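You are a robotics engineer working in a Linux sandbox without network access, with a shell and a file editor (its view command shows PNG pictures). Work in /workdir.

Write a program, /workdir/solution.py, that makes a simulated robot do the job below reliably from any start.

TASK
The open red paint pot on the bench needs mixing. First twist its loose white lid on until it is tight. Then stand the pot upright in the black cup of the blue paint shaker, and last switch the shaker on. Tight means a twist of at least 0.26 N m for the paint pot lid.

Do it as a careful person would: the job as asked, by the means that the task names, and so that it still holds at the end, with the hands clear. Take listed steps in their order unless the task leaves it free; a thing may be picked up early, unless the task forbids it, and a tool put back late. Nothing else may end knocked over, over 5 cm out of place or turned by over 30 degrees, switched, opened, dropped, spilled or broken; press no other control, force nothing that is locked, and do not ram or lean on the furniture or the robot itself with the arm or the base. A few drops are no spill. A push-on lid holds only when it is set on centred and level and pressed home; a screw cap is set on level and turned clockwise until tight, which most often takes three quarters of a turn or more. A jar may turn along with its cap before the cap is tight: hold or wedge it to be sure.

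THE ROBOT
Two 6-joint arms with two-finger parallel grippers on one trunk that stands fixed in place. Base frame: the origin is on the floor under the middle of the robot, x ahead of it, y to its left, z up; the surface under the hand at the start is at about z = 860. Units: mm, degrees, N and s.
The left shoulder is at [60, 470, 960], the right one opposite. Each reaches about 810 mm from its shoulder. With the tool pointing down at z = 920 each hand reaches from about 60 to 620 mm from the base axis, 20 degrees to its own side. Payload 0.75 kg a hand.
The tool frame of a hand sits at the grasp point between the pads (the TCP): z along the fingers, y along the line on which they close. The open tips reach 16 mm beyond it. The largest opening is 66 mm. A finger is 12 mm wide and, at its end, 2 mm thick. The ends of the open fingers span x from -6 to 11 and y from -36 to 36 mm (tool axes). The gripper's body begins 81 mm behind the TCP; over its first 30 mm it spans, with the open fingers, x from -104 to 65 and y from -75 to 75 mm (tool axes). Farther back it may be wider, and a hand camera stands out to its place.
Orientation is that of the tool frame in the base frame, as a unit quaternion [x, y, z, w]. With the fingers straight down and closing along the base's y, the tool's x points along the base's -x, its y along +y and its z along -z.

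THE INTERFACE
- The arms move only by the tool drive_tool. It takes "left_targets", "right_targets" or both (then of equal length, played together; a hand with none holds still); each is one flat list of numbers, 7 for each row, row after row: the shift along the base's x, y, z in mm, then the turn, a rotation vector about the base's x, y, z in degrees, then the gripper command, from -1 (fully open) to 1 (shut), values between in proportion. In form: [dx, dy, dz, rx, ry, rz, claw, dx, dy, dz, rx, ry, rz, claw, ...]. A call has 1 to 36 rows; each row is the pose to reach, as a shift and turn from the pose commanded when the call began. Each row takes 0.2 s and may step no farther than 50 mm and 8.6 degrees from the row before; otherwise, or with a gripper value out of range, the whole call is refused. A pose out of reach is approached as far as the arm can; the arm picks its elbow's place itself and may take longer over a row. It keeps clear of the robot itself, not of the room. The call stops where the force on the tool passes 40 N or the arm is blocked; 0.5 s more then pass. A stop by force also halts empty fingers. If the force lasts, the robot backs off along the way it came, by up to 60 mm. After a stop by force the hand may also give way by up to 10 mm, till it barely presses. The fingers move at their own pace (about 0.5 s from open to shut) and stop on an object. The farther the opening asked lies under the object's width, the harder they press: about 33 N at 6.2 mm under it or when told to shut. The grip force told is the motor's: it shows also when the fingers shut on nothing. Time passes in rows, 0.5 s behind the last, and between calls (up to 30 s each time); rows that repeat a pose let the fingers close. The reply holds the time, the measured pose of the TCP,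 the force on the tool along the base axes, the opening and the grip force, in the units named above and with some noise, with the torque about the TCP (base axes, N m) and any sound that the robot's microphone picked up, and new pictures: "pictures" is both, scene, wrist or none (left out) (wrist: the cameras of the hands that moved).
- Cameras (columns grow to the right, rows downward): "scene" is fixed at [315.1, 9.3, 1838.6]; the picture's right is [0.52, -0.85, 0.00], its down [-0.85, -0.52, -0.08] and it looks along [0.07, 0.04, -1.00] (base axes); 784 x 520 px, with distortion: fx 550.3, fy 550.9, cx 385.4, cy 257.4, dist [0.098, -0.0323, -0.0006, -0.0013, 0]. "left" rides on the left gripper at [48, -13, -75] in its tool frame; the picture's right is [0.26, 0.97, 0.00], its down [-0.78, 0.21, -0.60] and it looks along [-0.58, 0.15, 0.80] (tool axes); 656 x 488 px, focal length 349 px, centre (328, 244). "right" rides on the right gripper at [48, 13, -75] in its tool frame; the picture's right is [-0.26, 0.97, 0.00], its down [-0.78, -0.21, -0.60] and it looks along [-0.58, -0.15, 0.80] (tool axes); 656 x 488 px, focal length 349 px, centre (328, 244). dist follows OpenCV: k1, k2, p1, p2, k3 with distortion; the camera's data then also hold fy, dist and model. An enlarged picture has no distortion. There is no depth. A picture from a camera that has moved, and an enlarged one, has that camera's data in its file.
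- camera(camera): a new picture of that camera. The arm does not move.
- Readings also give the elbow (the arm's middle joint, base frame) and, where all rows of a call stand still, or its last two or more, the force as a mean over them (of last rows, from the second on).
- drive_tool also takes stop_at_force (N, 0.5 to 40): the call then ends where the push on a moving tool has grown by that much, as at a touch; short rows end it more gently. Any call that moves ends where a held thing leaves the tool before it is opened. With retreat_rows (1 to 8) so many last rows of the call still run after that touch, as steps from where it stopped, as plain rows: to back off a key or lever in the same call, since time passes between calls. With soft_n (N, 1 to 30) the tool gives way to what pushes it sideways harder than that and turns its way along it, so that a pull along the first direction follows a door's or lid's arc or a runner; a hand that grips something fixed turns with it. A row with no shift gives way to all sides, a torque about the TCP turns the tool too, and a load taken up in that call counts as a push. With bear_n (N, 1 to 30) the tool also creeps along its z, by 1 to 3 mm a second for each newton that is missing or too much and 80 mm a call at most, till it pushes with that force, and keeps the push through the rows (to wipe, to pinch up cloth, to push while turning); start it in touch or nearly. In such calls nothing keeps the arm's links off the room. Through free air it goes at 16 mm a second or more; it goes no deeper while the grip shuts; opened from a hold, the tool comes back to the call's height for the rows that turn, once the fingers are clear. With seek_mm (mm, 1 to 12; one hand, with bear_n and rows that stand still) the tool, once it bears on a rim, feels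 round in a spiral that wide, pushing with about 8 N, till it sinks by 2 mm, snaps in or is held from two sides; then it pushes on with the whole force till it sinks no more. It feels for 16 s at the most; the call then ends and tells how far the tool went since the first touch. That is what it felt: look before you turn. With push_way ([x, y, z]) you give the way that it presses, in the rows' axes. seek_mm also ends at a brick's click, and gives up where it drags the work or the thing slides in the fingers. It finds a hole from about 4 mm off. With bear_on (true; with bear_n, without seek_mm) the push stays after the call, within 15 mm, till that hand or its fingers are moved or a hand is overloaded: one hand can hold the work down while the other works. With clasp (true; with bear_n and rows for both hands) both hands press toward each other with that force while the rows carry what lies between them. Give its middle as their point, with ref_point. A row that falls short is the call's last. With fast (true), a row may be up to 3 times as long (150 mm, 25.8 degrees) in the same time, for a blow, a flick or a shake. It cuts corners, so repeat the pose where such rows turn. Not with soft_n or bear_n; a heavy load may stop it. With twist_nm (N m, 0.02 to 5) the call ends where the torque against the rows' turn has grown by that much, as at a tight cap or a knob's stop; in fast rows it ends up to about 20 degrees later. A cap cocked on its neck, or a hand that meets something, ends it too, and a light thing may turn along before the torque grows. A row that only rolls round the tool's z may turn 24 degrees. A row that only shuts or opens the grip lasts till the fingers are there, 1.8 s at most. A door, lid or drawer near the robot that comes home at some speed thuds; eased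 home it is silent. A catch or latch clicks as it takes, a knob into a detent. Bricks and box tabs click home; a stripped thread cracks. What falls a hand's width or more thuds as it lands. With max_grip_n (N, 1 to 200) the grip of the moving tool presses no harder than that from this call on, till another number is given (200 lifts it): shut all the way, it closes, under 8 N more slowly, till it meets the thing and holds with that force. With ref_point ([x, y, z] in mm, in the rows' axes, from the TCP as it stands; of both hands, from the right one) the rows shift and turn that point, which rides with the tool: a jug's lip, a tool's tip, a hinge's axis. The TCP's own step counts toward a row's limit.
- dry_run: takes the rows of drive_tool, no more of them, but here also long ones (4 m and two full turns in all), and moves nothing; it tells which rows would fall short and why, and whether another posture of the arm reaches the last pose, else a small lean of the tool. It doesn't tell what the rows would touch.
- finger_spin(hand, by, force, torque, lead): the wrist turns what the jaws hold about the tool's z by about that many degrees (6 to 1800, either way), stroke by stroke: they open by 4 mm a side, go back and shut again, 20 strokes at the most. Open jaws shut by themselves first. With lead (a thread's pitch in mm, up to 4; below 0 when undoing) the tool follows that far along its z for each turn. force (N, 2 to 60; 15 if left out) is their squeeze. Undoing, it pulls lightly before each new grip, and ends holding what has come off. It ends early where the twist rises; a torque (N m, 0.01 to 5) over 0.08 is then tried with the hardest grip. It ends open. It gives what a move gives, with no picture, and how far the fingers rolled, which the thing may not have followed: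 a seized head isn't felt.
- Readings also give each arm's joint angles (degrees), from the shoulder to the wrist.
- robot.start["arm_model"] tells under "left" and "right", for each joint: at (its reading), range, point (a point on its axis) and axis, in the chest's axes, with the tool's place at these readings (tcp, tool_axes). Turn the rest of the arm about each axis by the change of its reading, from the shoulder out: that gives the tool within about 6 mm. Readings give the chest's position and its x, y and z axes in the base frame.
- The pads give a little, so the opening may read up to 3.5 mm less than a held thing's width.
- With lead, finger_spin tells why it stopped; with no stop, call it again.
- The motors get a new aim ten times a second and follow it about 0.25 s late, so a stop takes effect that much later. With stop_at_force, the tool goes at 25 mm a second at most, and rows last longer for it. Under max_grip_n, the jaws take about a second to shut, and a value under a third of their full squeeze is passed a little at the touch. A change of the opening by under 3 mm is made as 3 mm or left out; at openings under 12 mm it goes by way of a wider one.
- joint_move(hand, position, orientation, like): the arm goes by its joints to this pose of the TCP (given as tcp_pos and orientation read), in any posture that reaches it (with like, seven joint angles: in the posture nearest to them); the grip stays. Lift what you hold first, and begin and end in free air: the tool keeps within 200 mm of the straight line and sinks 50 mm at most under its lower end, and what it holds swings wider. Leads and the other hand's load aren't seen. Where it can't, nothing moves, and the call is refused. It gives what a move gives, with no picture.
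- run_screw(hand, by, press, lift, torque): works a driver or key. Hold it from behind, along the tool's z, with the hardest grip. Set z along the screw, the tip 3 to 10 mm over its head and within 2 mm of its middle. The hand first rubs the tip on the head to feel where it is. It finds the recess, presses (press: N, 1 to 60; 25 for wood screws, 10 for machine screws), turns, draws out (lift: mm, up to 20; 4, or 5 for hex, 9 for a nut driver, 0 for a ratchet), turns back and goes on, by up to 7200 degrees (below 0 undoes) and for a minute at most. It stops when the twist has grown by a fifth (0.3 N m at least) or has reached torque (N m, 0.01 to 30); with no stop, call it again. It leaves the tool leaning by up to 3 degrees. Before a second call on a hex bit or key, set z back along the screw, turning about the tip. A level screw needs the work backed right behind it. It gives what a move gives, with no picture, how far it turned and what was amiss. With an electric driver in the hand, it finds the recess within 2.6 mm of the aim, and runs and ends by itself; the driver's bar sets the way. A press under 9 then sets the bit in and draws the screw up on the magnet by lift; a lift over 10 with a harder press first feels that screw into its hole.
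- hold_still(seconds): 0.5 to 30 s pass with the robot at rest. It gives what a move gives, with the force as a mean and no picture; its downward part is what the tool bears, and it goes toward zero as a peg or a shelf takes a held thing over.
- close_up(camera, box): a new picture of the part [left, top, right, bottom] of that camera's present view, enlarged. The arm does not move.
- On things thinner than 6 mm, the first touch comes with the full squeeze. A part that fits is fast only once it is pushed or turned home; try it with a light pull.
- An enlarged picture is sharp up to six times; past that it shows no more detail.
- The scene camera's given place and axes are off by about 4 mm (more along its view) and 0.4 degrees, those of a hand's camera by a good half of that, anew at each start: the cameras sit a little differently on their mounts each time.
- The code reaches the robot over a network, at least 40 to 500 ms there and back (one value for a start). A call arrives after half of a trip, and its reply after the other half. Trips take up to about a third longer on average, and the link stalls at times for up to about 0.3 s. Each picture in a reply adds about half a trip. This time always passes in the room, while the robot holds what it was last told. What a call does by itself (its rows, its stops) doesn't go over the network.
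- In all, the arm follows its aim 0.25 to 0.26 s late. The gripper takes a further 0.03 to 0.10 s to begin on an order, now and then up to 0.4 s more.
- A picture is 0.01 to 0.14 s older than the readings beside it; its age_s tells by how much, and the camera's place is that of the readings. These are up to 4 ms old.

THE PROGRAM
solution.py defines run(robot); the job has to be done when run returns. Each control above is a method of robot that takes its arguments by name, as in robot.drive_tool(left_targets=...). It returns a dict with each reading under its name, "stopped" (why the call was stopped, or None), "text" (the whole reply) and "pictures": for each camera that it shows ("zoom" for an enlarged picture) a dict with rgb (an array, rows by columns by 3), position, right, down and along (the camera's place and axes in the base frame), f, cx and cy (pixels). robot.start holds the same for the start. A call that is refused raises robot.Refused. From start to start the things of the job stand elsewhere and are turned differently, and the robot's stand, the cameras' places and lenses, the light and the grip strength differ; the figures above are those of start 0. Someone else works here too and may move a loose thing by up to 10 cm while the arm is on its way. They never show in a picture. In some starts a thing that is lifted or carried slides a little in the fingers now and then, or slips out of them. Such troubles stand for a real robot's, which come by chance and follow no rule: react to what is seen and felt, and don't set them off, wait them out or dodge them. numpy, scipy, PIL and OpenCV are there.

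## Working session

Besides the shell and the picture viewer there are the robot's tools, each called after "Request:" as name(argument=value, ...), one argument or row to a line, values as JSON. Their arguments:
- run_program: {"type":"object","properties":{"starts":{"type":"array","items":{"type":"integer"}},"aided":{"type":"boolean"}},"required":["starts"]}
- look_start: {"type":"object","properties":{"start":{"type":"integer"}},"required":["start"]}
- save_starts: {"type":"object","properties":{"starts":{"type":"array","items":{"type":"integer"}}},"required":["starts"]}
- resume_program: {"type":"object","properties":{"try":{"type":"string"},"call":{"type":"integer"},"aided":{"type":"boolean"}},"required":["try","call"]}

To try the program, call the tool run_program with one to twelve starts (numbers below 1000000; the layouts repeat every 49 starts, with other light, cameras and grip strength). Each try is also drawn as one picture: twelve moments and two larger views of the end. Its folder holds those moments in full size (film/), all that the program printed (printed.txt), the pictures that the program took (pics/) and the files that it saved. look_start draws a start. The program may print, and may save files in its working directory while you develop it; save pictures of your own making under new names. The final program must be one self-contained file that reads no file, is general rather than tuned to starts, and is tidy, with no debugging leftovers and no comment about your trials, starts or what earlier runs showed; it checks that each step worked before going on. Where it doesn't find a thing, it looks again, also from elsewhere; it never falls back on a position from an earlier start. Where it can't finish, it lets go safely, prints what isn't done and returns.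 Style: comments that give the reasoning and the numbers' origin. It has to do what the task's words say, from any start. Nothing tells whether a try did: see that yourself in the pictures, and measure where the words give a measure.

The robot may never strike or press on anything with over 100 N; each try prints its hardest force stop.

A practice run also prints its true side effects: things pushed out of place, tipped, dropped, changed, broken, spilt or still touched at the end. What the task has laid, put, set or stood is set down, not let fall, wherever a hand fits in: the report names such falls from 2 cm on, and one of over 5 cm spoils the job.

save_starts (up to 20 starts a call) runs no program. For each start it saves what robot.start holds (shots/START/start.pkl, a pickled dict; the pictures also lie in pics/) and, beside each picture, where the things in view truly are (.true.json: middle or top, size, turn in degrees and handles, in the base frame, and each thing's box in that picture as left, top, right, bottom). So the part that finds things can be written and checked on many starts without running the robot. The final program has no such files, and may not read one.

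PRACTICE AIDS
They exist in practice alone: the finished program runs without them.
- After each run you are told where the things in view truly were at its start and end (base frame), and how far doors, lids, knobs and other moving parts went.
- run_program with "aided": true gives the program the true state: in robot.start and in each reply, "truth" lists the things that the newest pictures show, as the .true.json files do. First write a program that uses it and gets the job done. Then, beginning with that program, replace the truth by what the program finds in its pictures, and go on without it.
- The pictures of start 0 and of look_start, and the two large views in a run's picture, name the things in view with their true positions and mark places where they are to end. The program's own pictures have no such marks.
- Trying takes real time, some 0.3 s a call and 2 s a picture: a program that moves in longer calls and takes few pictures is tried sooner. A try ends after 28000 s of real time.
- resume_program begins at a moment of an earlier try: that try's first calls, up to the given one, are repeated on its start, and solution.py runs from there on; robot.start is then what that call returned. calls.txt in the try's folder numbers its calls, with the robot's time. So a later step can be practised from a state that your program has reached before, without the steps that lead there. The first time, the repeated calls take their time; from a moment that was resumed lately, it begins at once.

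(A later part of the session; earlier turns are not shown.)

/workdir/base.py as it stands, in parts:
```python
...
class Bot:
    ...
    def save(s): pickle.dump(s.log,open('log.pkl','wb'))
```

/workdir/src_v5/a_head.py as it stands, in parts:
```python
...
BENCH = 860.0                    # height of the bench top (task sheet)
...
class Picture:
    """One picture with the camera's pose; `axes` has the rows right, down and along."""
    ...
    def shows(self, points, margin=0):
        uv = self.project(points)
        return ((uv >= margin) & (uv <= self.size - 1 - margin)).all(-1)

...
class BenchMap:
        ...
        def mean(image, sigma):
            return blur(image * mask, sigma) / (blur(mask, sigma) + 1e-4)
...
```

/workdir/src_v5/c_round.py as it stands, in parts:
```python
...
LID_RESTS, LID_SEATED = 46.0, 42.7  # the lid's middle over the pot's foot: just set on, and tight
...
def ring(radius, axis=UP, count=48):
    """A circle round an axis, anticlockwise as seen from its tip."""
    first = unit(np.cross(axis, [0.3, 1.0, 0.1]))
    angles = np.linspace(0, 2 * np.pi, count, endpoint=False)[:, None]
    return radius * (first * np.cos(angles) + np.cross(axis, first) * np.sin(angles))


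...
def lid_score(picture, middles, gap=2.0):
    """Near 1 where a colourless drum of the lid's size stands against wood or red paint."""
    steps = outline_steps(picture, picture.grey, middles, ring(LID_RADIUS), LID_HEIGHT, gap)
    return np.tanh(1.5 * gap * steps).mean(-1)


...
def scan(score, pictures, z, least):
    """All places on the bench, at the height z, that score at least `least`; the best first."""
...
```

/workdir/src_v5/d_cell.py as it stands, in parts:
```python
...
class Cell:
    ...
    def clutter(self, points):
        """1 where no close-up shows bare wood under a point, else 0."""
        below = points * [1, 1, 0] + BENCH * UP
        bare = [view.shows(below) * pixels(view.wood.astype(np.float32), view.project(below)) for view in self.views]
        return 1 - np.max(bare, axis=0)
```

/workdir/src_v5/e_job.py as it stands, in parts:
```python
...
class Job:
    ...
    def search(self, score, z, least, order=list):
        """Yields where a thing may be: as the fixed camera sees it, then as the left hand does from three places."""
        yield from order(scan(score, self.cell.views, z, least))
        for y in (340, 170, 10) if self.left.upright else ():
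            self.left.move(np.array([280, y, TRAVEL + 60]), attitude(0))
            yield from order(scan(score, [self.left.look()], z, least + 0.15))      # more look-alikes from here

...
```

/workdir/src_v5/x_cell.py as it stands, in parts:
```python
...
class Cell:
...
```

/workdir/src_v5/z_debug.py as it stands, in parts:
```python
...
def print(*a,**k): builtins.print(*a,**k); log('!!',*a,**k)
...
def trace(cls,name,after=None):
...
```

```bash
cd /workdir && ls runs/062_start527 runs/062_start527/pics; cat runs/062_start527/printed.txt; sed -n 100,300p runs/062_start527/calls.txt | cut -c1-220
```

```text
runs/062_start527:
calls.txt
film
film.png
pics
printed.txt
solution.py

runs/062_start527/pics:
000_left.json
000_left.png
000_right.json
000_right.png
000_scene.json
000_scene.png
004_zoom.json
004_zoom.png
005_zoom.json
005_zoom.png
006_zoom.json
006_zoom.png
007_zoom.json
007_zoom.png
008_zoom.json
008_zoom.png
009_zoom.json
009_zoom.png
010_zoom.json
010_zoom.png
013_right.json
013_right.png
019_left.json
019_left.png
022_left.json
022_left.png
026_left.json
026_left.png
046_left.json
046_left.png
050_left.json
050_left.png
054_left.json
054_left.png
081_left.json
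081_left.png
086_left.json
086_left.png
090_right.json
090_right.png
092_right.json
092_right.png
106_left.json
106_left.png
110_left.json
110_left.png
148_left.json
148_left.png
151_left.json
151_left.png
172_left.json
172_left.png
189_left.json
189_left.png
205_left.json
205_left.png
226_left.json
226_left.png
229_left.json
229_left.png
246_left.json
246_left.png
265_zoom.json
265_zoom.png
266_zoom.json
266_zoom.png
267_zoom.json
267_zoom.png
268_zoom.json
268_zoom.png
269_zoom.json
269_zoom.png
270_zoom.json
270_zoom.png
271_zoom.json
271_zoom.png
274_left.json
274_left.png
276_left.json
276_left.png
278_left.json
278_left.png
280_left.json
280_left.png
283_left.json
283_left.png
285_left.json
285_left.png
287_left.json
287_left.png
290_zoom.json
290_zoom.png
291_zoom.json
291_zoom.png
292_zoom.json
292_zoom.png
293_zoom.json
293_zoom.png
294_zoom.json
294_zoom.png
295_zoom.json
295_zoom.png
297_zoom.json
297_zoom.png
299_left.json
299_left.png
301_left.json
301_left.png
303_left.json
303_left.png
306_left.json
306_left.png
308_left.json
308_left.png
310_left.json
310_left.png
312_left.json
312_left.png
316_zoom.json
316_zoom.png
317_zoom.json
317_zoom.png
318_zoom.json
318_zoom.png
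319_zoom.json
319_zoom.png
320_zoom.json
320_zoom.png
321_zoom.json
321_zoom.png
322_zoom.json
322_zoom.png
324_left.json
324_left.png
326_left.json
326_left.png
328_left.json
328_left.png
331_left.json
331_left.png
333_left.json
333_left.png
335_left.json
335_left.png
337_left.json
337_left.png
340_zoom.json
340_zoom.png
341_zoom.json
341_zoom.png
342_zoom.json
342_zoom.png
343_zoom.json
343_zoom.png
344_zoom.json
344_zoom.png
345_zoom.json
345_zoom.png
346_zoom.json
346_zoom.png
349_left.json
349_left.png
351_left.json
351_left.png
353_left.json
353_left.png
355_left.json
355_left.png
357_left.json
357_left.png
360_left.json
360_left.png
362_left.json
362_left.png
365_zoom.json
365_zoom.png
366_zoom.json
366_zoom.png
367_zoom.json
367_zoom.png
368_zoom.json
368_zoom.png
369_zoom.json
369_zoom.png
370_zoom.json
370_zoom.png
371_zoom.json
371_zoom.png
373_left.json
373_left.png
375_left.json
375_left.png
378_left.json
378_left.png
380_left.json
380_left.png
382_left.json
382_left.png
384_left.json
384_left.png
386_left.json
386_left.png
389_zoom.json
389_zoom.png
390_zoom.json
390_zoom.png
391_zoom.json
391_zoom.png
392_zoom.json
392_zoom.png
393_zoom.json
393_zoom.png
394_zoom.json
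394_zoom.png
395_zoom.json
395_zoom.png
398_left.json
398_left.png
400_left.json
400_left.png
402_left.json
402_left.png
404_left.json
404_left.png
406_left.json
406_left.png
409_left.json
409_left.png
411_left.json
411_left.png
414_zoom.json
414_zoom.png
415_zoom.json
415_zoom.png
416_zoom.json
416_zoom.png
417_zoom.json
417_zoom.png
418_zoom.json
418_zoom.png
419_zoom.json
419_zoom.png
420_zoom.json
420_zoom.png
422_left.json
422_left.png
424_left.json
424_left.png
427_left.json
427_left.png
429_left.json
429_left.png
431_left.json
431_left.png
433_left.json
433_left.png
435_left.json
435_left.png
438_zoom.json
438_zoom.png
439_zoom.json
439_zoom.png
440_zoom.json
440_zoom.png
441_zoom.json
441_zoom.png
442_zoom.json
442_zoom.png
443_zoom.json
443_zoom.png
444_zoom.json
444_zoom.png
446_left.json
446_left.png
449_left.json
449_left.png
451_left.json
451_left.png
453_left.json
453_left.png
455_left.json
455_left.png
457_left.json
457_left.png
459_left.json
459_left.png
462_zoom.json
462_zoom.png
463_zoom.json
463_zoom.png
464_zoom.json
464_zoom.png
465_zoom.json
465_zoom.png
466_zoom.json
466_zoom.png
467_zoom.json
467_zoom.png
468_zoom.json
468_zoom.png
471_left.json
471_left.png
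473_left.json
473_left.png
475_left.json
475_left.png
477_left.json
477_left.png
479_left.json
479_left.png
481_left.json
481_left.png
483_left.json
483_left.png
487_zoom.json
487_zoom.png
488_zoom.json
488_zoom.png
489_zoom.json
489_zoom.png
490_zoom.json
490_zoom.png
491_zoom.json
491_zoom.png
492_zoom.json
492_zoom.png
493_zoom.json
493_zoom.png
495_left.json
495_left.png
497_left.json
497_left.png
499_left.json
499_left.png
501_left.json
501_left.png
503_left.json
503_left.png
505_left.json
505_left.png
508_left.json
508_left.png
511_zoom.json
511_zoom.png
512_zoom.json
512_zoom.png
513_zoom.json
513_zoom.png
514_zoom.json
514_zoom.png
515_zoom.json
515_zoom.png
516_zoom.json
516_zoom.png
517_zoom.json
517_zoom.png
519_left.json
519_left.png
521_left.json
521_left.png
523_left.json
523_left.png
525_left.json
525_left.png
527_left.json
527_left.png
529_left.json
529_left.png
532_left.json
532_left.png
Trouble: the left hand didn't get the lid.
Trouble: the lid isn't to be seen.
Trouble: the lid isn't to be seen.
Trouble: the lid isn't to be seen.
Trouble: the lid isn't to be seen.
Trouble: the lid isn't to be seen.
Trouble: the lid isn't to be seen.
Trouble: the lid isn't to be seen.
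Trouble: the lid isn't to be seen.
Trouble: the lid isn't to be seen.
Trouble: the lid isn't to be seen.
Trouble: the lid isn't to be seen.
Not done: tightening the lid, standing the pot in the cup, switching on
100 160.2 s drive_tool
101 161.6 s drive_tool
102 163.0 s drive_tool
103 164.4 s drive_tool
104 165.9 s drive_tool
105 167.3 s drive_tool
106 168.7 s drive_tool
107 170.2 s drive_tool
108 171.6 s drive_tool
109 173.0 s drive_tool
110 174.4 s drive_tool
111 175.9 s drive_tool
112 177.3 s drive_tool
113 178.7 s drive_tool
114 179.9 s drive_tool
115 181.6 s drive_tool
116 183.6 s drive_tool
117 184.8 s drive_tool
118 186.1 s drive_tool
119 187.3 s drive_tool
120 188.7 s drive_tool
121 190.2 s drive_tool
122 190.3 s camera
123 194.0 s drive_tool
124 195.4 s drive_tool
125 195.5 s camera
126 197.1 s drive_tool
127 198.5 s drive_tool
128 200.0 s drive_tool
129 201.4 s drive_tool
130 202.8 s drive_tool
131 204.4 s drive_tool
132 205.8 s drive_tool
133 207.2 s drive_tool
134 208.7 s drive_tool
135 210.1 s drive_tool
136 211.5 s drive_tool
137 212.9 s drive_tool
138 214.0 s drive_tool
139 215.2 s drive_tool
140 216.4 s drive_tool
141 217.9 s drive_tool
142 219.3 s drive_tool
143 220.8 s drive_tool
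144 220.9 s camera
145 222.5 s drive_tool
146 223.9 s drive_tool
147 225.3 s drive_tool
148 226.8 s drive_tool
149 228.2 s drive_tool
150 229.6 s drive_tool
151 231.1 s drive_tool
152 232.5 s drive_tool
153 233.5 s drive_tool
154 234.8 s drive_tool
155 236.0 s drive_tool
156 237.4 s drive_tool
157 238.8 s drive_tool
158 240.3 s drive_tool
159 240.4 s camera
160 242.0 s drive_tool
161 243.4 s drive_tool
162 244.9 s drive_tool
163 246.3 s drive_tool
164 247.7 s drive_tool
165 249.2 s drive_tool
166 250.6 s drive_tool
167 252.0 s drive_tool
168 253.0 s drive_tool
169 254.8 s drive_tool
170 256.0 s drive_tool
171 257.4 s drive_tool
172 258.9 s drive_tool
173 260.3 s drive_tool
174 260.4 s camera
175 262.0 s drive_tool
176 263.4 s drive_tool
177 264.8 s drive_tool
178 266.3 s drive_tool
179 267.7 s drive_tool
180 269.1 s drive_tool
181 270.6 s drive_tool
182 272.0 s drive_tool
183 273.4 s drive_tool
184 274.4 s drive_tool
185 275.7 s drive_tool
186 277.0 s drive_tool
187 278.4 s drive_tool
188 279.4 s drive_tool
189 280.9 s drive_tool
190 281.9 s drive_tool
191 283.3 s drive_tool
192 284.8 s drive_tool
193 284.9 s camera
194 288.6 s drive_tool
195 290.1 s drive_tool
196 290.2 s camera
197 291.8 s drive_tool
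198 293.2 s drive_tool
199 294.6 s drive_tool
200 296.1 s drive_tool
201 297.5 s drive_tool
202 298.9 s drive_tool
203 299.9 s drive_tool
204 301.4 s drive_tool
205 302.6 s drive_tool
206 304.6 s drive_tool
207 307.4 s drive_tool
208 308.9 s drive_tool
209 310.3 s drive_tool
210 312.9 s drive_tool
211 313.1 s camera
212 316.3 s drive_tool
213 317.7 s drive_tool
214 319.2 s drive_tool
215 320.6 s drive_tool
216 322.0 s drive_tool
217 323.5 s drive_tool
218 324.9 s drive_tool
219 326.3 s drive_tool
220 327.7 s drive_tool
221 329.2 s drive_tool
222 330.6 s drive_tool
223 332.0 s drive_tool
224 333.1 s drive_tool
225 334.3 s drive_tool
226 336.3 s drive_tool
227 337.3 s drive_tool
228 340.4 s drive_tool
229 340.5 s close_up
230 340.7 s close_up
231 340.9 s close_up
232 341.1 s close_up
233 341.4 s close_up
234 341.6 s close_up
235 343.8 s close_up
236 347.7 s drive_tool
237 347.9 s camera
238 352.7 s drive_tool
239 352.8 s camera
240 358.3 s drive_tool
241 358.4 s camera
242 362.2 s drive_tool
243 362.3 s camera
244 366.4 s drive_tool
245 366.5 s camera
246 371.4 s drive_tool
247 371.6 s camera
248 375.8 s drive_tool
249 375.9 s camera
250 380.4 s drive_tool
251 384.5 s drive_tool
252 384.6 s close_up
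253 384.8 s close_up
254 385.0 s close_up
255 385.3 s close_up
256 385.5 s close_up
257 385.7 s close_up
258 387.7 s close_up
259 392.0 s drive_tool
260 392.1 s camera
261 397.0 s drive_tool
262 397.1 s camera
263 404.4 s drive_tool
264 404.5 s camera
265 408.2 s drive_tool
266 408.4 s camera
267 412.4 s drive_tool
268 412.5 s camera
269 417.3 s drive_tool
270 417.4 s camera
271 422.3 s drive_tool
272 422.4 s camera
273 427.3 s drive_tool
274 431.4 s drive_tool
275 431.5 s close_up
276 431.7 s close_up
277 431.9 s close_up
278 432.1 s close_up
279 432.3 s close_up
280 432.6 s close_up
281 434.3 s close_up
282 438.6 s drive_tool
283 438.7 s camera
284 443.6 s drive_tool
285 443.7 s camera
286 451.4 s drive_tool
287 451.5 s camera
288 455.2 s drive_tool
289 455.3 s camera
290 459.2 s drive_tool
291 459.3 s camera
292 464.0 s drive_tool
293 464.1 s camera
294 468.4 s drive_tool
295 468.5 s camera
296 473.0 s drive_tool
297 477.1 s drive_tool
298 477.2 s close_up
299 477.4 s close_up
300 477.6 s close_up
```

```bash
cd /workdir && cat mont.py; sed -n 60,100p runs/062_start527/calls.txt | tr '\n' ';'; python3 - <<'E'
from PIL import Image
ns=[106,110,148,151,172,189,205,226,229,246,274,276]
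W,H=492,366
m=Image.new('RGB',(W*3,H*4))
from PIL import ImageDraw
for i,n in enumerate(ns):
    im=Image.open(f'/workdir/runs/062_start527/pics/{n:03d}_left.png').resize((W,H))
    ImageDraw.Draw(im).text((5,5),str(n),fill=(255,255,0))
    m.paste(im,((i%3)*W,(i//3)*H))
m.save('/tmp/m.png')
E
```

```text
import cv2,sys,numpy as np
def mont(files,out,cols=3,w=520,label=True):
    ims=[]
    for f in files:
        i=cv2.imread(f) if isinstance(f,str) else f
        i=cv2.resize(i,(w,int(i.shape[0]*w/i.shape[1])),interpolation=cv2.INTER_AREA)
        if label and isinstance(f,str): cv2.putText(i,'/'.join(f.split('/')[-3::2]),(3,13),0,.42,(0,255,255),1)
        ims.append(i)
    h=max(i.shape[0] for i in ims)
    ims=[np.pad(i,((0,h-i.shape[0]),(0,0),(0,0))) for i in ims]
    while len(ims)%cols: ims.append(ims[0]*0)
    cv2.imwrite(out,np.vstack([np.hstack(ims[r:r+cols]) for r in range(0,len(ims),cols)]))
if __name__=='__main__':
    mont(sys.argv[3:],'/workdir/pics/m.png',int(sys.argv[1]),int(sys.argv[2]))
60 95.4 s drive_tool;61 98.8 s drive_tool;62 99.8 s drive_tool;63 102.3 s drive_tool;64 103.7 s drive_tool;65 103.8 s camera;66 106.9 s drive_tool;67 109.6 s drive_tool;68 111.4 s drive_tool;69 111.5 s camera;70 115.8 s drive_tool;71 117.3 s drive_tool;72 117.4 s camera;73 121.6 s drive_tool;74 121.7 s camera;75 125.9 s drive_tool;76 127.3 s drive_tool;77 129.0 s drive_tool;78 130.2 s drive_tool;79 131.8 s drive_tool;80 133.2 s drive_tool;81 134.5 s drive_tool;82 135.7 s drive_tool;83 136.9 s drive_tool;84 138.5 s drive_tool;85 140.0 s drive_tool;86 140.1 s camera;87 143.4 s drive_tool;88 144.8 s drive_tool;89 144.9 s camera;90 146.5 s drive_tool;91 147.9 s drive_tool;92 149.3 s drive_tool;93 150.8 s drive_tool;94 152.2 s drive_tool;95 153.6 s drive_tool;96 155.1 s drive_tool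;97 156.5 s drive_tool;98 157.5 s drive_tool;99 158.8 s drive_tool;100 160.2 s drive_tool;
```

View /tmp/m.png

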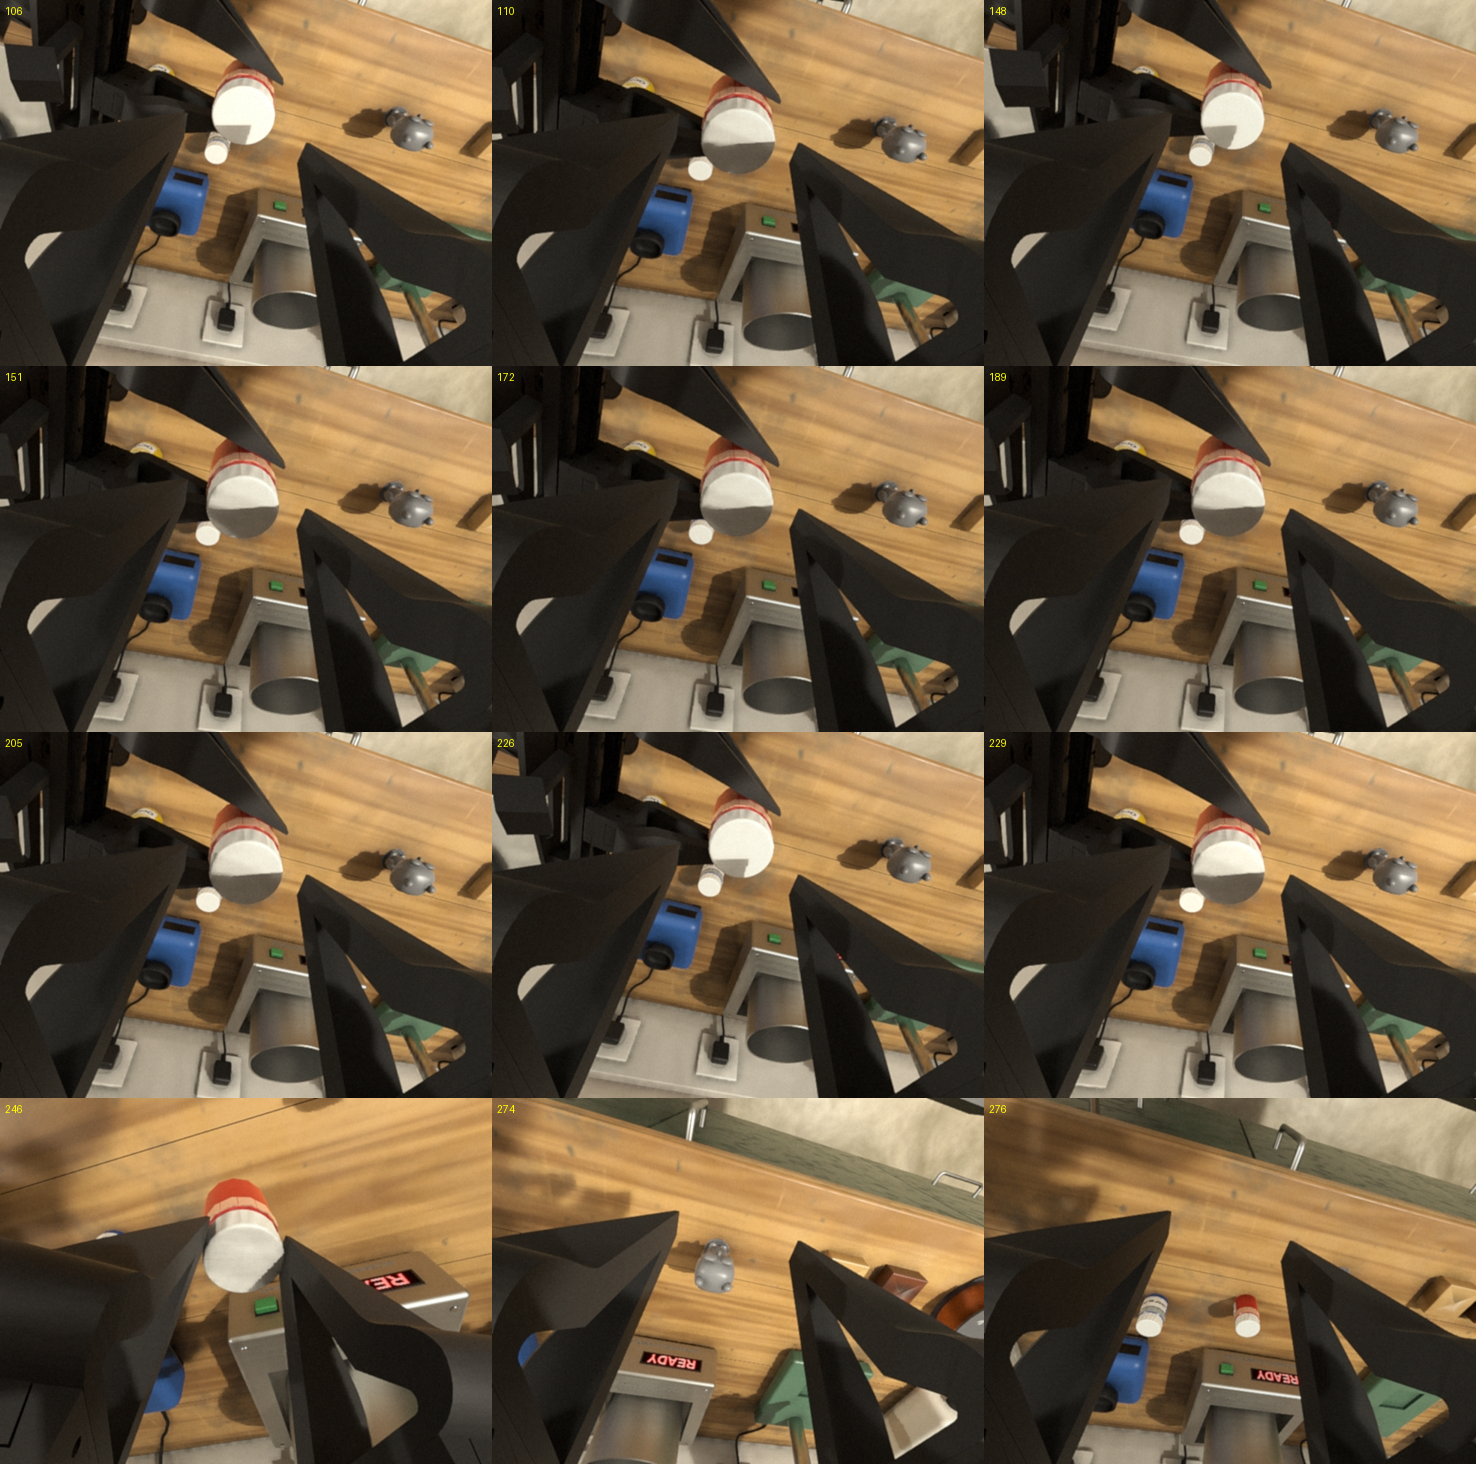

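```bash
cd /workdir && sed -n 1,60p runs/062_start527/calls.txt | tr '\n' ';'; cat > solution.py <<'E'
def run(robot):
    s = robot.start
    print({k: s[k] for k in s if k.startswith(("left_", "right_"))})
    r = robot.camera(camera="left")
    print([(t["name"], t["centre"], t.get("yaw"), t.get("tilt")) for t in r.get("truth", []) if "paint pot" in t["name"] and t["centre"][2] > 950])
E
```

```text
1 2.1 s drive_tool;2 5.2 s drive_tool;3 5.3 s close_up;4 5.5 s close_up;5 5.7 s close_up;6 6.0 s close_up;7 6.2 s close_up;8 6.4 s close_up;9 9.4 s close_up;10 13.5 s drive_tool;11 13.6 s camera;12 18.8 s drive_tool;13 21.7 s joint_move;14 29.0 s drive_tool;15 29.1 s camera;16 32.2 s drive_tool;17 33.6 s drive_tool;18 33.7 s camera;19 36.4 s drive_tool;20 37.9 s drive_tool;21 38.0 s camera;22 40.5 s drive_tool;23 41.9 s drive_tool;24 43.4 s drive_tool;25 44.8 s drive_tool;26 46.2 s drive_tool;27 47.7 s drive_tool;28 49.1 s drive_tool;29 50.5 s drive_tool;30 52.0 s drive_tool;31 53.4 s drive_tool;32 54.8 s drive_tool;33 56.3 s drive_tool;34 57.7 s drive_tool;35 58.7 s drive_tool;36 60.4 s drive_tool;37 60.5 s camera;38 64.0 s drive_tool;39 66.4 s drive_tool;40 66.5 s camera;41 69.5 s drive_tool;42 70.9 s drive_tool;43 71.0 s camera;44 73.3 s drive_tool;45 74.8 s drive_tool;46 76.2 s drive_tool;47 77.6 s drive_tool;48 79.0 s drive_tool;49 80.5 s drive_tool;50 81.9 s drive_tool;51 83.3 s drive_tool;52 84.8 s drive_tool;53 86.2 s drive_tool;54 87.6 s drive_tool;55 89.0 s drive_tool;56 90.5 s drive_tool;57 91.9 s drive_tool;58 93.3 s drive_tool;59 94.4 s drive_tool;60 95.4 s drive_tool;
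```

Request:
resume_program(
  try="062_start527",
  call=139,
  aided=true,
)

```text
start 527: the program ran to its end; ended at 215 s after 1 calls; force stops 0; side effects: paint is still touched; paint/cap is still touched; picture: runs/064_start527/film.png
truly, at the start (base frame, mm): paint pot middle [371.0, 106.0, 882.0], turned -94.0 degrees; paint shaker cup seat top [608.0, 80.0, 930.0], turned -90.0 degrees; paint shaker mode switch middle [530.0, 52.0, 887.0], turned to -0.0 degrees (shut 0.0, open 40.0); unpainted owl figure middle [380.0, 350.0, 894.0], turned -90.0 degrees; paint pot lid middle [480.0, 130.0, 903.0], turned -85.0 degrees; paint pot lid middle [415.0, 40.0, 903.0], turned -60.0 degrees; sponge middle [350.0, -530.0, 876.0]; paint pot lid middle [450.0, 250.0, 866.0], turned 180.0 degrees; spray booth fan switch middle [435.0, -445.0, 896.0], turned to -0.0 degrees (shut 0.0, open 40.0); paint pot middle [480.0, 130.0, 882.0], turned -85.0 degrees; paint pot middle [415.0, 40.0, 882.0], turned -60.0 degrees; ultrasonic cleaner start key middle [546.0, 245.0, 902.0], slid to -0.0 (shut 0.0, open 3.0); unpainted cat figure middle [350.0, -70.0, 892.0], turned -80.0 degrees; paint shaker cup middle [608.0, 80.0, 933.0], slid to -0.0 (shut 0.0, open 4.0); sanding block middle [540.0, -580.0, 874.0], turned -10.0 degrees; paint shaker middle [600.0, 80.0, 890.0], turned -90.0 degrees
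truly, at the end (base frame, mm): paint pot middle [336.0, 143.0, 1060.0], turned 82.0 degrees; paint shaker cup seat top [608.0, 80.0, 930.0], turned -90.0 degrees; paint shaker mode switch middle [530.0, 52.0, 887.0], turned to -0.0 degrees (shut 0.0, open 40.0); paint pot lid middle [336.0, 145.0, 1081.0], turned 66.0 degrees; paint pot lid middle [415.0, 40.0, 903.0], turned -60.0 degrees; paint pot lid middle [480.0, 130.0, 903.0], turned -85.0 degrees; paint pot middle [415.0, 40.0, 882.0], turned -60.0 degrees; paint pot middle [480.0, 130.0, 882.0], turned -85.0 degrees; unpainted owl figure middle [380.0, 350.0, 894.0], turned -90.0 degrees; unpainted cat figure middle [350.0, -70.0, 892.0], turned -80.0 degrees; ultrasonic cleaner start key middle [546.0, 245.0, 902.0], slid to -0.0 (shut 0.0, open 3.0); paint shaker cup middle [608.0, 80.0, 933.0], slid to -0.0 (shut 0.0, open 4.0); paint shaker middle [600.0, 80.0, 890.0], turned -90.0 degrees; cleaner tank middle [665.0, 300.0, 955.0], turned -180.0 degrees; ultrasonic cleaner middle [650.0, 300.0, 895.0], turned -90.0 degrees; plinth middle [370.0, 500.0, 871.0], turned -90.0 degrees
truly, parts that move: paint shaker mode switch turns from 0 (shut) to 40 (open) degrees: -0 at the start, -0 to -0 on the way, -0 at the end; spray booth fan switch turns from 0 (shut) to 40 (open) degrees: -0 at the start, -0 to -0 on the way, -0 at the end; ultrasonic cleaner start key slides from 0 (shut) to 3 (open) mm: -0 at the start, -0 to -0 on the way, -0 at the end; paint shaker cup slides from 0 (shut) to 4 (open) mm: -0 at the start, -0 to -0 on the way, -0 at the end; bench drill quill slides from 0 (shut) to 56 (open) mm: 0 at the start, 0 to 0 on the way, 0 at the end; bench drill chuck turns from 0 (shut) to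 360 (open) degrees: -0 at the start, -0 to -0 on the way, -0 at the end; bench drill bit slides from 0 (shut) to 14 (open) mm: -0 at the start, -0 to -0 on the way, -0 at the end; spray booth turntable turns from 0 (shut) to 360 (open) degrees: 0 at the start, 0 to 0 on the way, 0 at the end
{'left_tcp_pos': [333.9, 143.8, 1092.4], 'left_orientation': [0.002, 1.0, -0.003, -0.025], 'left_contact_force': [-3.4, 4.1, 0.1], 'left_mean force': [-3.58, 3.64, 0.0], 'left_wrist_torque': [-0.34, -0.3, 0.04], 'left_width': 29.4, 'left_finger_force': 19.8, 'left_joint angles': [48.9, 15.4, 0.0, 63.3, 2.4, 102.8, 49.2], 'left_elbow': [150.0, 367.0, 1233.0], 'right_tcp_pos': [349.1, 136.0, 1059.5], 'right_orientation': [0.555, 0.42, 0.541, -0.472], 'right_contact_force': [-0.3, -0.3, -0.1], 'right_mean force': [-0.58, -0.19, 0.04], 'right_wrist_torque': [-0.03, 0.01, -0.06], 'right_width': 28.0, 'right_finger_force': 19.7, 'right_joint angles': [58.8, 32.0, 0.0, 83.6, 142.7, 33.3, 37.0], 'right_elbow': [168.1, -291.0, 1183.0]}
[('paint pot', [336.0, 143.0, 1060.0], 82.0, 4), ('paint pot lid', [336.0, 145.0, 1081.0], 66.0, 4)]
```

Request:
resume_program(
  try="062_start527",
  call=36,
  aided=true,
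)

```text
start 527: the program ran to its end; ended at 61 s after 1 calls; force stops 0; side effects: paint/cap is still touched; picture: runs/065_start527/film.png
truly, at the start (base frame, mm): paint pot middle [371.0, 106.0, 882.0], turned -94.0 degrees; paint shaker cup seat top [608.0, 80.0, 930.0], turned -90.0 degrees; paint shaker mode switch middle [530.0, 52.0, 887.0], turned to -0.0 degrees (shut 0.0, open 40.0); unpainted owl figure middle [380.0, 350.0, 894.0], turned -90.0 degrees; paint pot lid middle [480.0, 130.0, 903.0], turned -85.0 degrees; paint pot lid middle [415.0, 40.0, 903.0], turned -60.0 degrees; sponge middle [350.0, -530.0, 876.0]; paint pot lid middle [450.0, 250.0, 866.0], turned 180.0 degrees; spray booth fan switch middle [435.0, -445.0, 896.0], turned to -0.0 degrees (shut 0.0, open 40.0); paint pot middle [480.0, 130.0, 882.0], turned -85.0 degrees; paint pot middle [415.0, 40.0, 882.0], turned -60.0 degrees; ultrasonic cleaner start key middle [546.0, 245.0, 902.0], slid to -0.0 (shut 0.0, open 3.0); unpainted cat figure middle [350.0, -70.0, 892.0], turned -80.0 degrees; paint shaker cup middle [608.0, 80.0, 933.0], slid to -0.0 (shut 0.0, open 4.0); sanding block middle [540.0, -580.0, 874.0], turned -10.0 degrees; paint shaker middle [600.0, 80.0, 890.0], turned -90.0 degrees
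truly, at the end (base frame, mm): paint pot middle [371.0, 106.0, 882.0], turned -94.0 degrees; paint shaker cup seat top [608.0, 80.0, 930.0], turned -90.0 degrees; paint shaker mode switch middle [530.0, 52.0, 887.0], turned to -0.0 degrees (shut 0.0, open 40.0); paint pot lid middle [451.0, 250.0, 867.0], turned 180.0 degrees; ultrasonic cleaner start key middle [546.0, 245.0, 902.0], slid to -0.0 (shut 0.0, open 3.0); paint pot middle [480.0, 130.0, 882.0], turned -85.0 degrees; unpainted owl figure middle [380.0, 350.0, 894.0], turned -90.0 degrees; paint pot lid middle [480.0, 130.0, 903.0], turned -85.0 degrees; ultrasonic cleaner middle [650.0, 300.0, 895.0], turned -90.0 degrees; paint pot middle [415.0, 40.0, 882.0], turned -60.0 degrees; paint pot lid middle [415.0, 40.0, 903.0], turned -60.0 degrees; paint shaker middle [600.0, 80.0, 890.0], turned -90.0 degrees; cleaner tank middle [665.0, 300.0, 955.0], turned -180.0 degrees; paint shaker cup middle [608.0, 80.0, 933.0], slid to -0.0 (shut 0.0, open 4.0); unpainted cat figure middle [350.0, -70.0, 892.0], turned -80.0 degrees; plinth middle [370.0, 500.0, 871.0], turned -90.0 degrees
truly, parts that move: paint shaker mode switch turns from 0 (shut) to 40 (open) degrees: -0 at the start, -0 to -0 on the way, -0 at the end; spray booth fan switch turns from 0 (shut) to 40 (open) degrees: -0 at the start, -0 to -0 on the way, -0 at the end; ultrasonic cleaner start key slides from 0 (shut) to 3 (open) mm: -0 at the start, -0 to -0 on the way, -0 at the end; paint shaker cup slides from 0 (shut) to 4 (open) mm: -0 at the start, -0 to -0 on the way, -0 at the end; bench drill quill slides from 0 (shut) to 56 (open) mm: 0 at the start, 0 to 0 on the way, 0 at the end; bench drill chuck turns from 0 (shut) to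 360 (open) degrees: -0 at the start, -0 to -0 on the way, -0 at the end; bench drill bit slides from 0 (shut) to 14 (open) mm: -0 at the start, -0 to -0 on the way, -0 at the end; spray booth turntable turns from 0 (shut) to 360 (open) degrees: 0 at the start, 0 to 0 on the way, 0 at the end
{'left_tcp_pos': [449.9, 250.7, 876.9], 'left_orientation': [0.241, 0.97, -0.021, 0.013], 'left_contact_force': [-2.4, 2.1, 2.2], 'left_mean force': [-6.53, 3.92, 2.8], 'left_wrist_torque': [0.29, 0.32, -0.04], 'left_width': 28.0, 'left_finger_force': 19.8, 'left_joint angles': [28.5, 23.2, 0.0, 93.8, 2.3, 61.0, -0.6], 'left_elbow': [212.0, 388.0, 1212.0], 'right_tcp_pos': [279.2, -199.9, 1096.4], 'right_orientation': [0.545, 0.457, 0.538, -0.453], 'right_contact_force': [-1.5, -1.2, 0.9], 'right_mean force': [-1.77, -1.05, 1.06], 'right_wrist_torque': [0.0, -0.05, 0.02], 'right_width': 66.1, 'right_finger_force': 0.1, 'right_joint angles': [21.7, -21.2, 0.0, 144.1, 108.0, 63.6, 53.1], 'right_elbow': [11.1, -490.0, 1261.0]}
[]
```

```bash
cd /workdir && python3 - <<'E'
import glob,re
rows=[]
for f in sorted(glob.glob('runs/*/trace.txt')):
    n=int(f.split('/')[1][:3])
    if n<30: continue
    ctx=None; out=[]
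    for l in open(f):
        m=re.match(r'(?:\(.*\))?> (\w+)',l)
        if m: ctx=m.group(1)
        m=re.search(r'grip (left|right) ([\d.]+) F ([\d.]+)',l)
        if m: out.append((ctx,m.group(1),float(m.group(2)),float(m.group(3))))
    if not out: continue
    p=[o for o in out if o[0]=='pick']
    if not p: continue
    w0=p[0][2]
    print(f.split('/')[1],'F%.0f'%p[0][3],w0,'R',[o[2] for o in out if o[1]=='right'],' '.join('%+.1f'%(o[2]-w0) for o in out if o[0]=='regrip'))
E
```

```text
032_start1 F32 28.5 R [30.1] +0.0 +0.3 +0.6
032_start3 F26 28.5 R [30.6] +0.0 -0.2 -0.2
032_start31 F33 28.3 R [29.0] +0.2 +0.0 +0.3
033_start1 F32 28.5 R [29.1] +0.3 +0.6 +0.9
033_start25 F27 28.4 R [27.5] +0.0 +0.2 +0.2
033_start31 F33 28.5 R [28.3] -0.2 +0.1 +0.0
033_start33 F25 28.5 R [29.8] -0.2 +0.4 +0.0
033_start46 F33 28.1 R [30.3] +0.4 +0.8 +0.4
033_start9 F33 28.4 R [29.6] +0.0 +0.3 +0.2
034_start10 F33 28.3 R [] 
034_start11 F27 28.2 R [29.8] +0.6 +0.3 +1.9 +0.3
034_start12 F33 28.3 R [] 
034_start13 F21 28.2 R [] 
034_start14 F33 28.5 R [] 
034_start15 F31 28.1 R [29.9] +0.3 +0.5 +0.3
034_start4 F33 28.4 R [27.3] +0.2 -0.6 +0.5
034_start5 F32 28.2 R [29.9] +0.4 +0.4 +0.7
034_start6 F33 28.5 R [29.5] +0.0 -0.2 +0.2
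034_start7 F22 28.8 R [30.0] -0.3 -0.3 +0.0
034_start8 F25 28.0 R [30.4] +0.3 +0.7 +0.7
035_start10 F33 28.4 R [30.0] +0.2 -0.1 +1.6 +0.0
035_start14 F32 28.5 R [32.1, 36.0, 36.9, 36.9] +0.6 -0.3 +0.0 +0.9
035_start16 F33 28.3 R [29.6] +0.0 +0.6 +0.3
035_start17 F33 28.5 R [29.3] +0.0 +0.0 +0.0
035_start18 F33 28.3 R [29.4] +0.0 +0.0 +0.4
035_start2 F32 27.9 R [30.2] +0.7 +0.5 +0.5
035_start20 F33 28.3 R [29.6] +0.0 +0.0 +0.2
035_start21 F33 28.1 R [29.1] +0.6 +0.8 +0.8
035_start22 F33 28.1 R [0.0] 
035_start23 F27 28.4 R [29.2] +0.0 +0.0 +0.0
037_start12 F33 28.3 R [28.1] +0.3 +0.0 +0.5
037_start13 F21 28.2 R [29.4] +0.6 +0.6 +0.6
037_start14 F33 28.5 R [29.7] +0.0 -0.3 +0.0
037_start2 F33 28.3 R [29.3] +0.0 +0.3 +0.0
037_start20 F32 28.3 R [28.9] +0.0 +0.0 +0.0
037_start22 F34 28.1 R [28.1] +0.0 +0.4 +0.0
037_start23 F27 28.4 R [28.4] +0.0 +0.0 +0.0
037_start4 F34 28.4 R [28.4] +0.0 +0.0 +0.0
038_start24 F31 28.4 R [29.3] 
038_start26 F31 28.5 R [27.8] -0.2 -0.2 +0.0
038_start28 F28 28.5 R [28.9] +0.1 -0.1 +0.0
038_start29 F33 28.1 R [29.0] +0.3 +0.6 +0.3
038_start30 F21 28.3 R [29.2] +0.5 +0.2 +0.5
038_start32 F26 28.3 R [28.3] +0.0 +0.3 +0.9
038_start35 F33 28.4 R [28.9] +0.0 +0.2 +0.0
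038_start36 F33 28.4 R [28.4] +0.2 +0.2 +0.2
038_start37 F28 28.1 R [28.4] +0.6 +0.6 +0.6
038_start38 F20 28.6 R [28.6] -0.2 +0.2 +0.0
038_start39 F34 28.3 R [29.4] +0.0 +0.4 +1.1 +0.0
039_start24 F31 28.4 R [29.3] +0.3 +0.3 +0.3
039_start34 F20 28.1 R [29.4] +0.5 +0.8 +0.8
039_start39 F33 28.3 R [29.7] +0.0 +0.0 +0.0
039_start40 F24 28.4 R [28.1] +0.3 +0.0 +0.3
039_start41 F28 28.5 R [28.8] +0.0 +0.0 +0.6
039_start42 F33 28.3 R [28.4] +0.1 +0.3 +0.1
039_start43 F21 28.5 R [28.8] +0.0 +0.0 +0.6
039_start45 F21 28.7 R [28.7] -0.1 +0.0 +0.5
039_start47 F30 28.1 R [28.7] +0.5 +0.5 +0.5
039_start48 F33 28.3 R [28.8] +0.3 +0.3 +0.3
040_start100 F24 28.5 R [27.6] +0.0 +0.0 +0.3
040_start101 F33 28.3 R [30.0] +0.3 +0.3 +0.0
040_start102 F32 28.6 R [28.9] +0.0 +0.0 +0.0
040_start103 F32 28.1 R [28.6] +0.5 +0.5 +0.5
040_start104 F32 27.8 R [29.6] +0.6 +0.8 +0.6
040_start106 F33 28.1 R [29.4] +0.6 +0.5 +0.5
040_start107 F22 28.6 R [28.2] +0.1 +0.1 +0.5
040_start108 F33 28.2 R [29.8] +0.0 +0.4 +0.4
040_start109 F25 28.1 R [30.8] +1.0 +0.8 +0.5 +1.3 +0.5
040_start110 F21 28.6 R [29.0] +0.0 +0.5 +0.0 +0.0
040_start111 F33 28.4 R [30.4] +0.0 +0.2 +0.0
040_start112 F32 28.3 R [28.3] +0.0 +0.3 +0.0
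042_start113 F22 28.6 R [28.4] +0.0 +0.0 -0.2
042_start114 F21 28.6 R [28.6] -0.3 +0.2 +0.2
042_start115 F30 28.5 R [28.8] -0.3 -0.3 +1.7 +0.0
042_start116 F33 28.3 R [28.6] +0.0 +0.5 +0.3
042_start117 F33 28.1 R [27.5] -0.2 +0.5 +1.1 +0.5
042_start118 F33 28.2 R [29.0] +0.0 +0.3 +1.6 +0.0
042_start119 F24 28.6 R [28.6] -0.2 +0.0 +0.0
042_start120 F28 28.5 R [28.5] +0.0 +0.0 -0.3
042_start121 F33 28.5 R [28.2] +0.0 +0.0 +0.0
042_start122 F33 28.3 R [28.8] +0.0 +0.0 +0.0
042_start123 F33 28.5 R [30.3] -0.2 +0.0 +0.0
042_start155 F23 28.6 R [28.6] +0.0 +0.2 +0.0
047_start1 F32 28.5 R [29.1] +0.0 -0.3 +0.9
047_start10 F33 28.6 R [29.7] -0.3 +0.0 +0.0
047_start25 F27 28.4 R [29.5, 29.2] -0.1 -0.1 +0.0 -0.1 +0.0 +0.4
047_start3 F26 28.5 R [29.8] +0.0 +0.1 +0.1
047_start31 F33 28.5 R [30.4] -0.2 -0.2 +0.0
047_start6 F33 28.4 R [] 
047_start7 F22 28.8 R [29.5] -0.3 +0.0 -0.3
047_start9 F33 28.4 R [] 
048_start124 F33 28.5 R [30.0] +0.0 +0.0 +0.0
048_start125 F33 28.1 R [29.1] +0.5 +0.6 +0.5
048_start126 F33 28.6 R [29.3] -0.3 +0.0 +0.9
048_start127 F34 28.1 R [28.1] +0.4 +0.4 +0.4
048_start128 F33 28.0 R [28.4] +0.4 +0.8 +0.4
048_start129 F24 28.6 R [30.2] -0.2 -0.1 +0.1
048_start130 F33 28.4 R [29.5] +0.0 +0.0 +0.0
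048_start131 F33 28.4 R [29.7] +0.0 +0.3 +0.3
048_start132 F32 27.9 R [29.1] +0.9 +0.9 +1.2 +0.6
048_start133 F33 28.4 R [29.2] +0.0 +0.0 +0.0
048_start134 F33 28.4 R [27.9] +0.0 +0.2 +0.0
048_start172 F24 28.6 R [29.1] +0.0 -0.3 +0.0
050_start309 F28 28.4 R [28.9] +0.2 +0.0 +0.2
```

```bash
cd /workdir && cat lib.py | head -60; cat > /tmp/f527.py <<'E'
import json,sys
from PIL import Image
exec(''.join(open('/workdir/src/%s.py'%n).read() for n in 'a_head b_hand c_round d_cell'.split()))
np.set_printoptions(precision=2,suppress=True,linewidth=200)
def load(p):
    d=json.load(open(p+'.json')); d['rgb']=np.array(Image.open(p+'.png').convert('RGB')); 
    return d
R='/workdir/runs/062_start527/pics/'
print(json.load(open(R+'265_zoom.json')))
views=[Picture(load(R+'%d_zoom'%n)) for n in range(265,271)]
class C: pass
c=C(); c.views=views
z=BENCH+LID_SEATED+1.5
for p in scan(lid_score,views,z,0.3):
    print(p,max(lid_score(v,p) for v in views if v.shows(p)),Cell.clutter(c,p+ring(32)).mean())
E
python3 /tmp/f527.py; python3 mont.py 3 500 runs/062_start527/pics/{267,270,276,278,280,283,285,287}_*.png
```

```text
import numpy as np, cv2, json, pickle
from scipy.spatial.transform import Rotation as Rot
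def load(path):
    c=json.load(open(path+'.json'))
    c={k:(np.array(v,float) if isinstance(v,list) else v) for k,v in c.items()}
    c['rgb']=cv2.imread(path+'.png')[...,::-1].copy()
    return c
def axes(p):
    M=np.array([p['right'],p['down'],p['along']],float)
    u,_,vt=np.linalg.svd(M); return u@vt
def proj(p,X):
    d=(np.asarray(X,float)-p['position'])@axes(p).T
    x,y=d[...,0]/d[...,2],d[...,1]/d[...,2]
    if p.get('dist') is not None:
        k1,k2,p1,p2,k3=p['dist']; r=x*x+y*y; s=1+k1*r+k2*r*r+k3*r**3
        x,y=x*s+2*p1*x*y+p2*(r+2*x*x), y*s+p1*(r+2*y*y)+2*p2*x*y
    return np.stack([p['cx']+p['f']*x,p['cy']+p.get('fy',p['f'])*y],-1)
def ray(p,uv):
    uv=np.asarray(uv,float)
    x=(uv[...,0]-p['cx'])/p['f']; y=(uv[...,1]-p['cy'])/p.get('fy',p['f'])
    if p.get('dist') is not None:
        k1,k2,p1,p2,k3=p['dist']; x0,y0=x,y
        for _ in range(8):
            r=x*x+y*y; s=1+k1*r+k2*r*r+k3*r**3
            x,y=(x0-2*p1*x*y-p2*(r+2*x*x))/s,(y0-p1*(r+2*y*y)-2*p2*x*y)/s
    return np.stack([x,y,np.ones_like(x)],-1)@axes(p)
def onz(p,uv,z):
    d=ray(p,uv); return p['position']+d*((z-p['position'][2])/d[...,2])[...,None]
def plan(p,z,x0,x1,y0,y1,s):
    X,Y=np.meshgrid(np.arange(x1,x0,-s),np.arange(y1,y0,-s),indexing='ij')
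    uv=proj(p,np.stack([X,Y,X*0+z],-1)).astype(np.float32)
    return cv2.remap(p['rgb'],uv[...,0],uv[...,1],cv2.INTER_LINEAR)
{'position': [619.1, -206.3, 1873.5], 'right': [0.3394, 0.9406, 0.0], 'down': [0.8749, -0.3157, -0.3672], 'along': [-0.3454, 0.1246, -0.9301], 'f': 1633.6, 'cx': 368.2, 'cy': 74.0, 'age_s': 0.069}
[419.34  36.04 904.2 ] 0.9650871 0.008292578
[456.33 243.1  904.2 ] 0.9511657 0.14661385
[364.86 -79.49 904.2 ] 0.66235596 0.104166664
[485.01 125.14 904.2 ] 0.62799186 0.104166664
[349.77 -76.75 904.2 ] 0.39174628 0.009781353
[391.91 326.37 904.2 ] 0.37540755 0.103821754
[379.53 355.08 904.2 ] 0.3727939 0.21185093
[621.36  78.34 904.2 ] 0.36080977 1.0
[282.16 -29.58 904.2 ] 0.31867668 0.5208333
[568.35 380.3  904.2 ] 0.30233452 0.67288285
[282.99   3.27 904.2 ] 0.30172107 0.5
```

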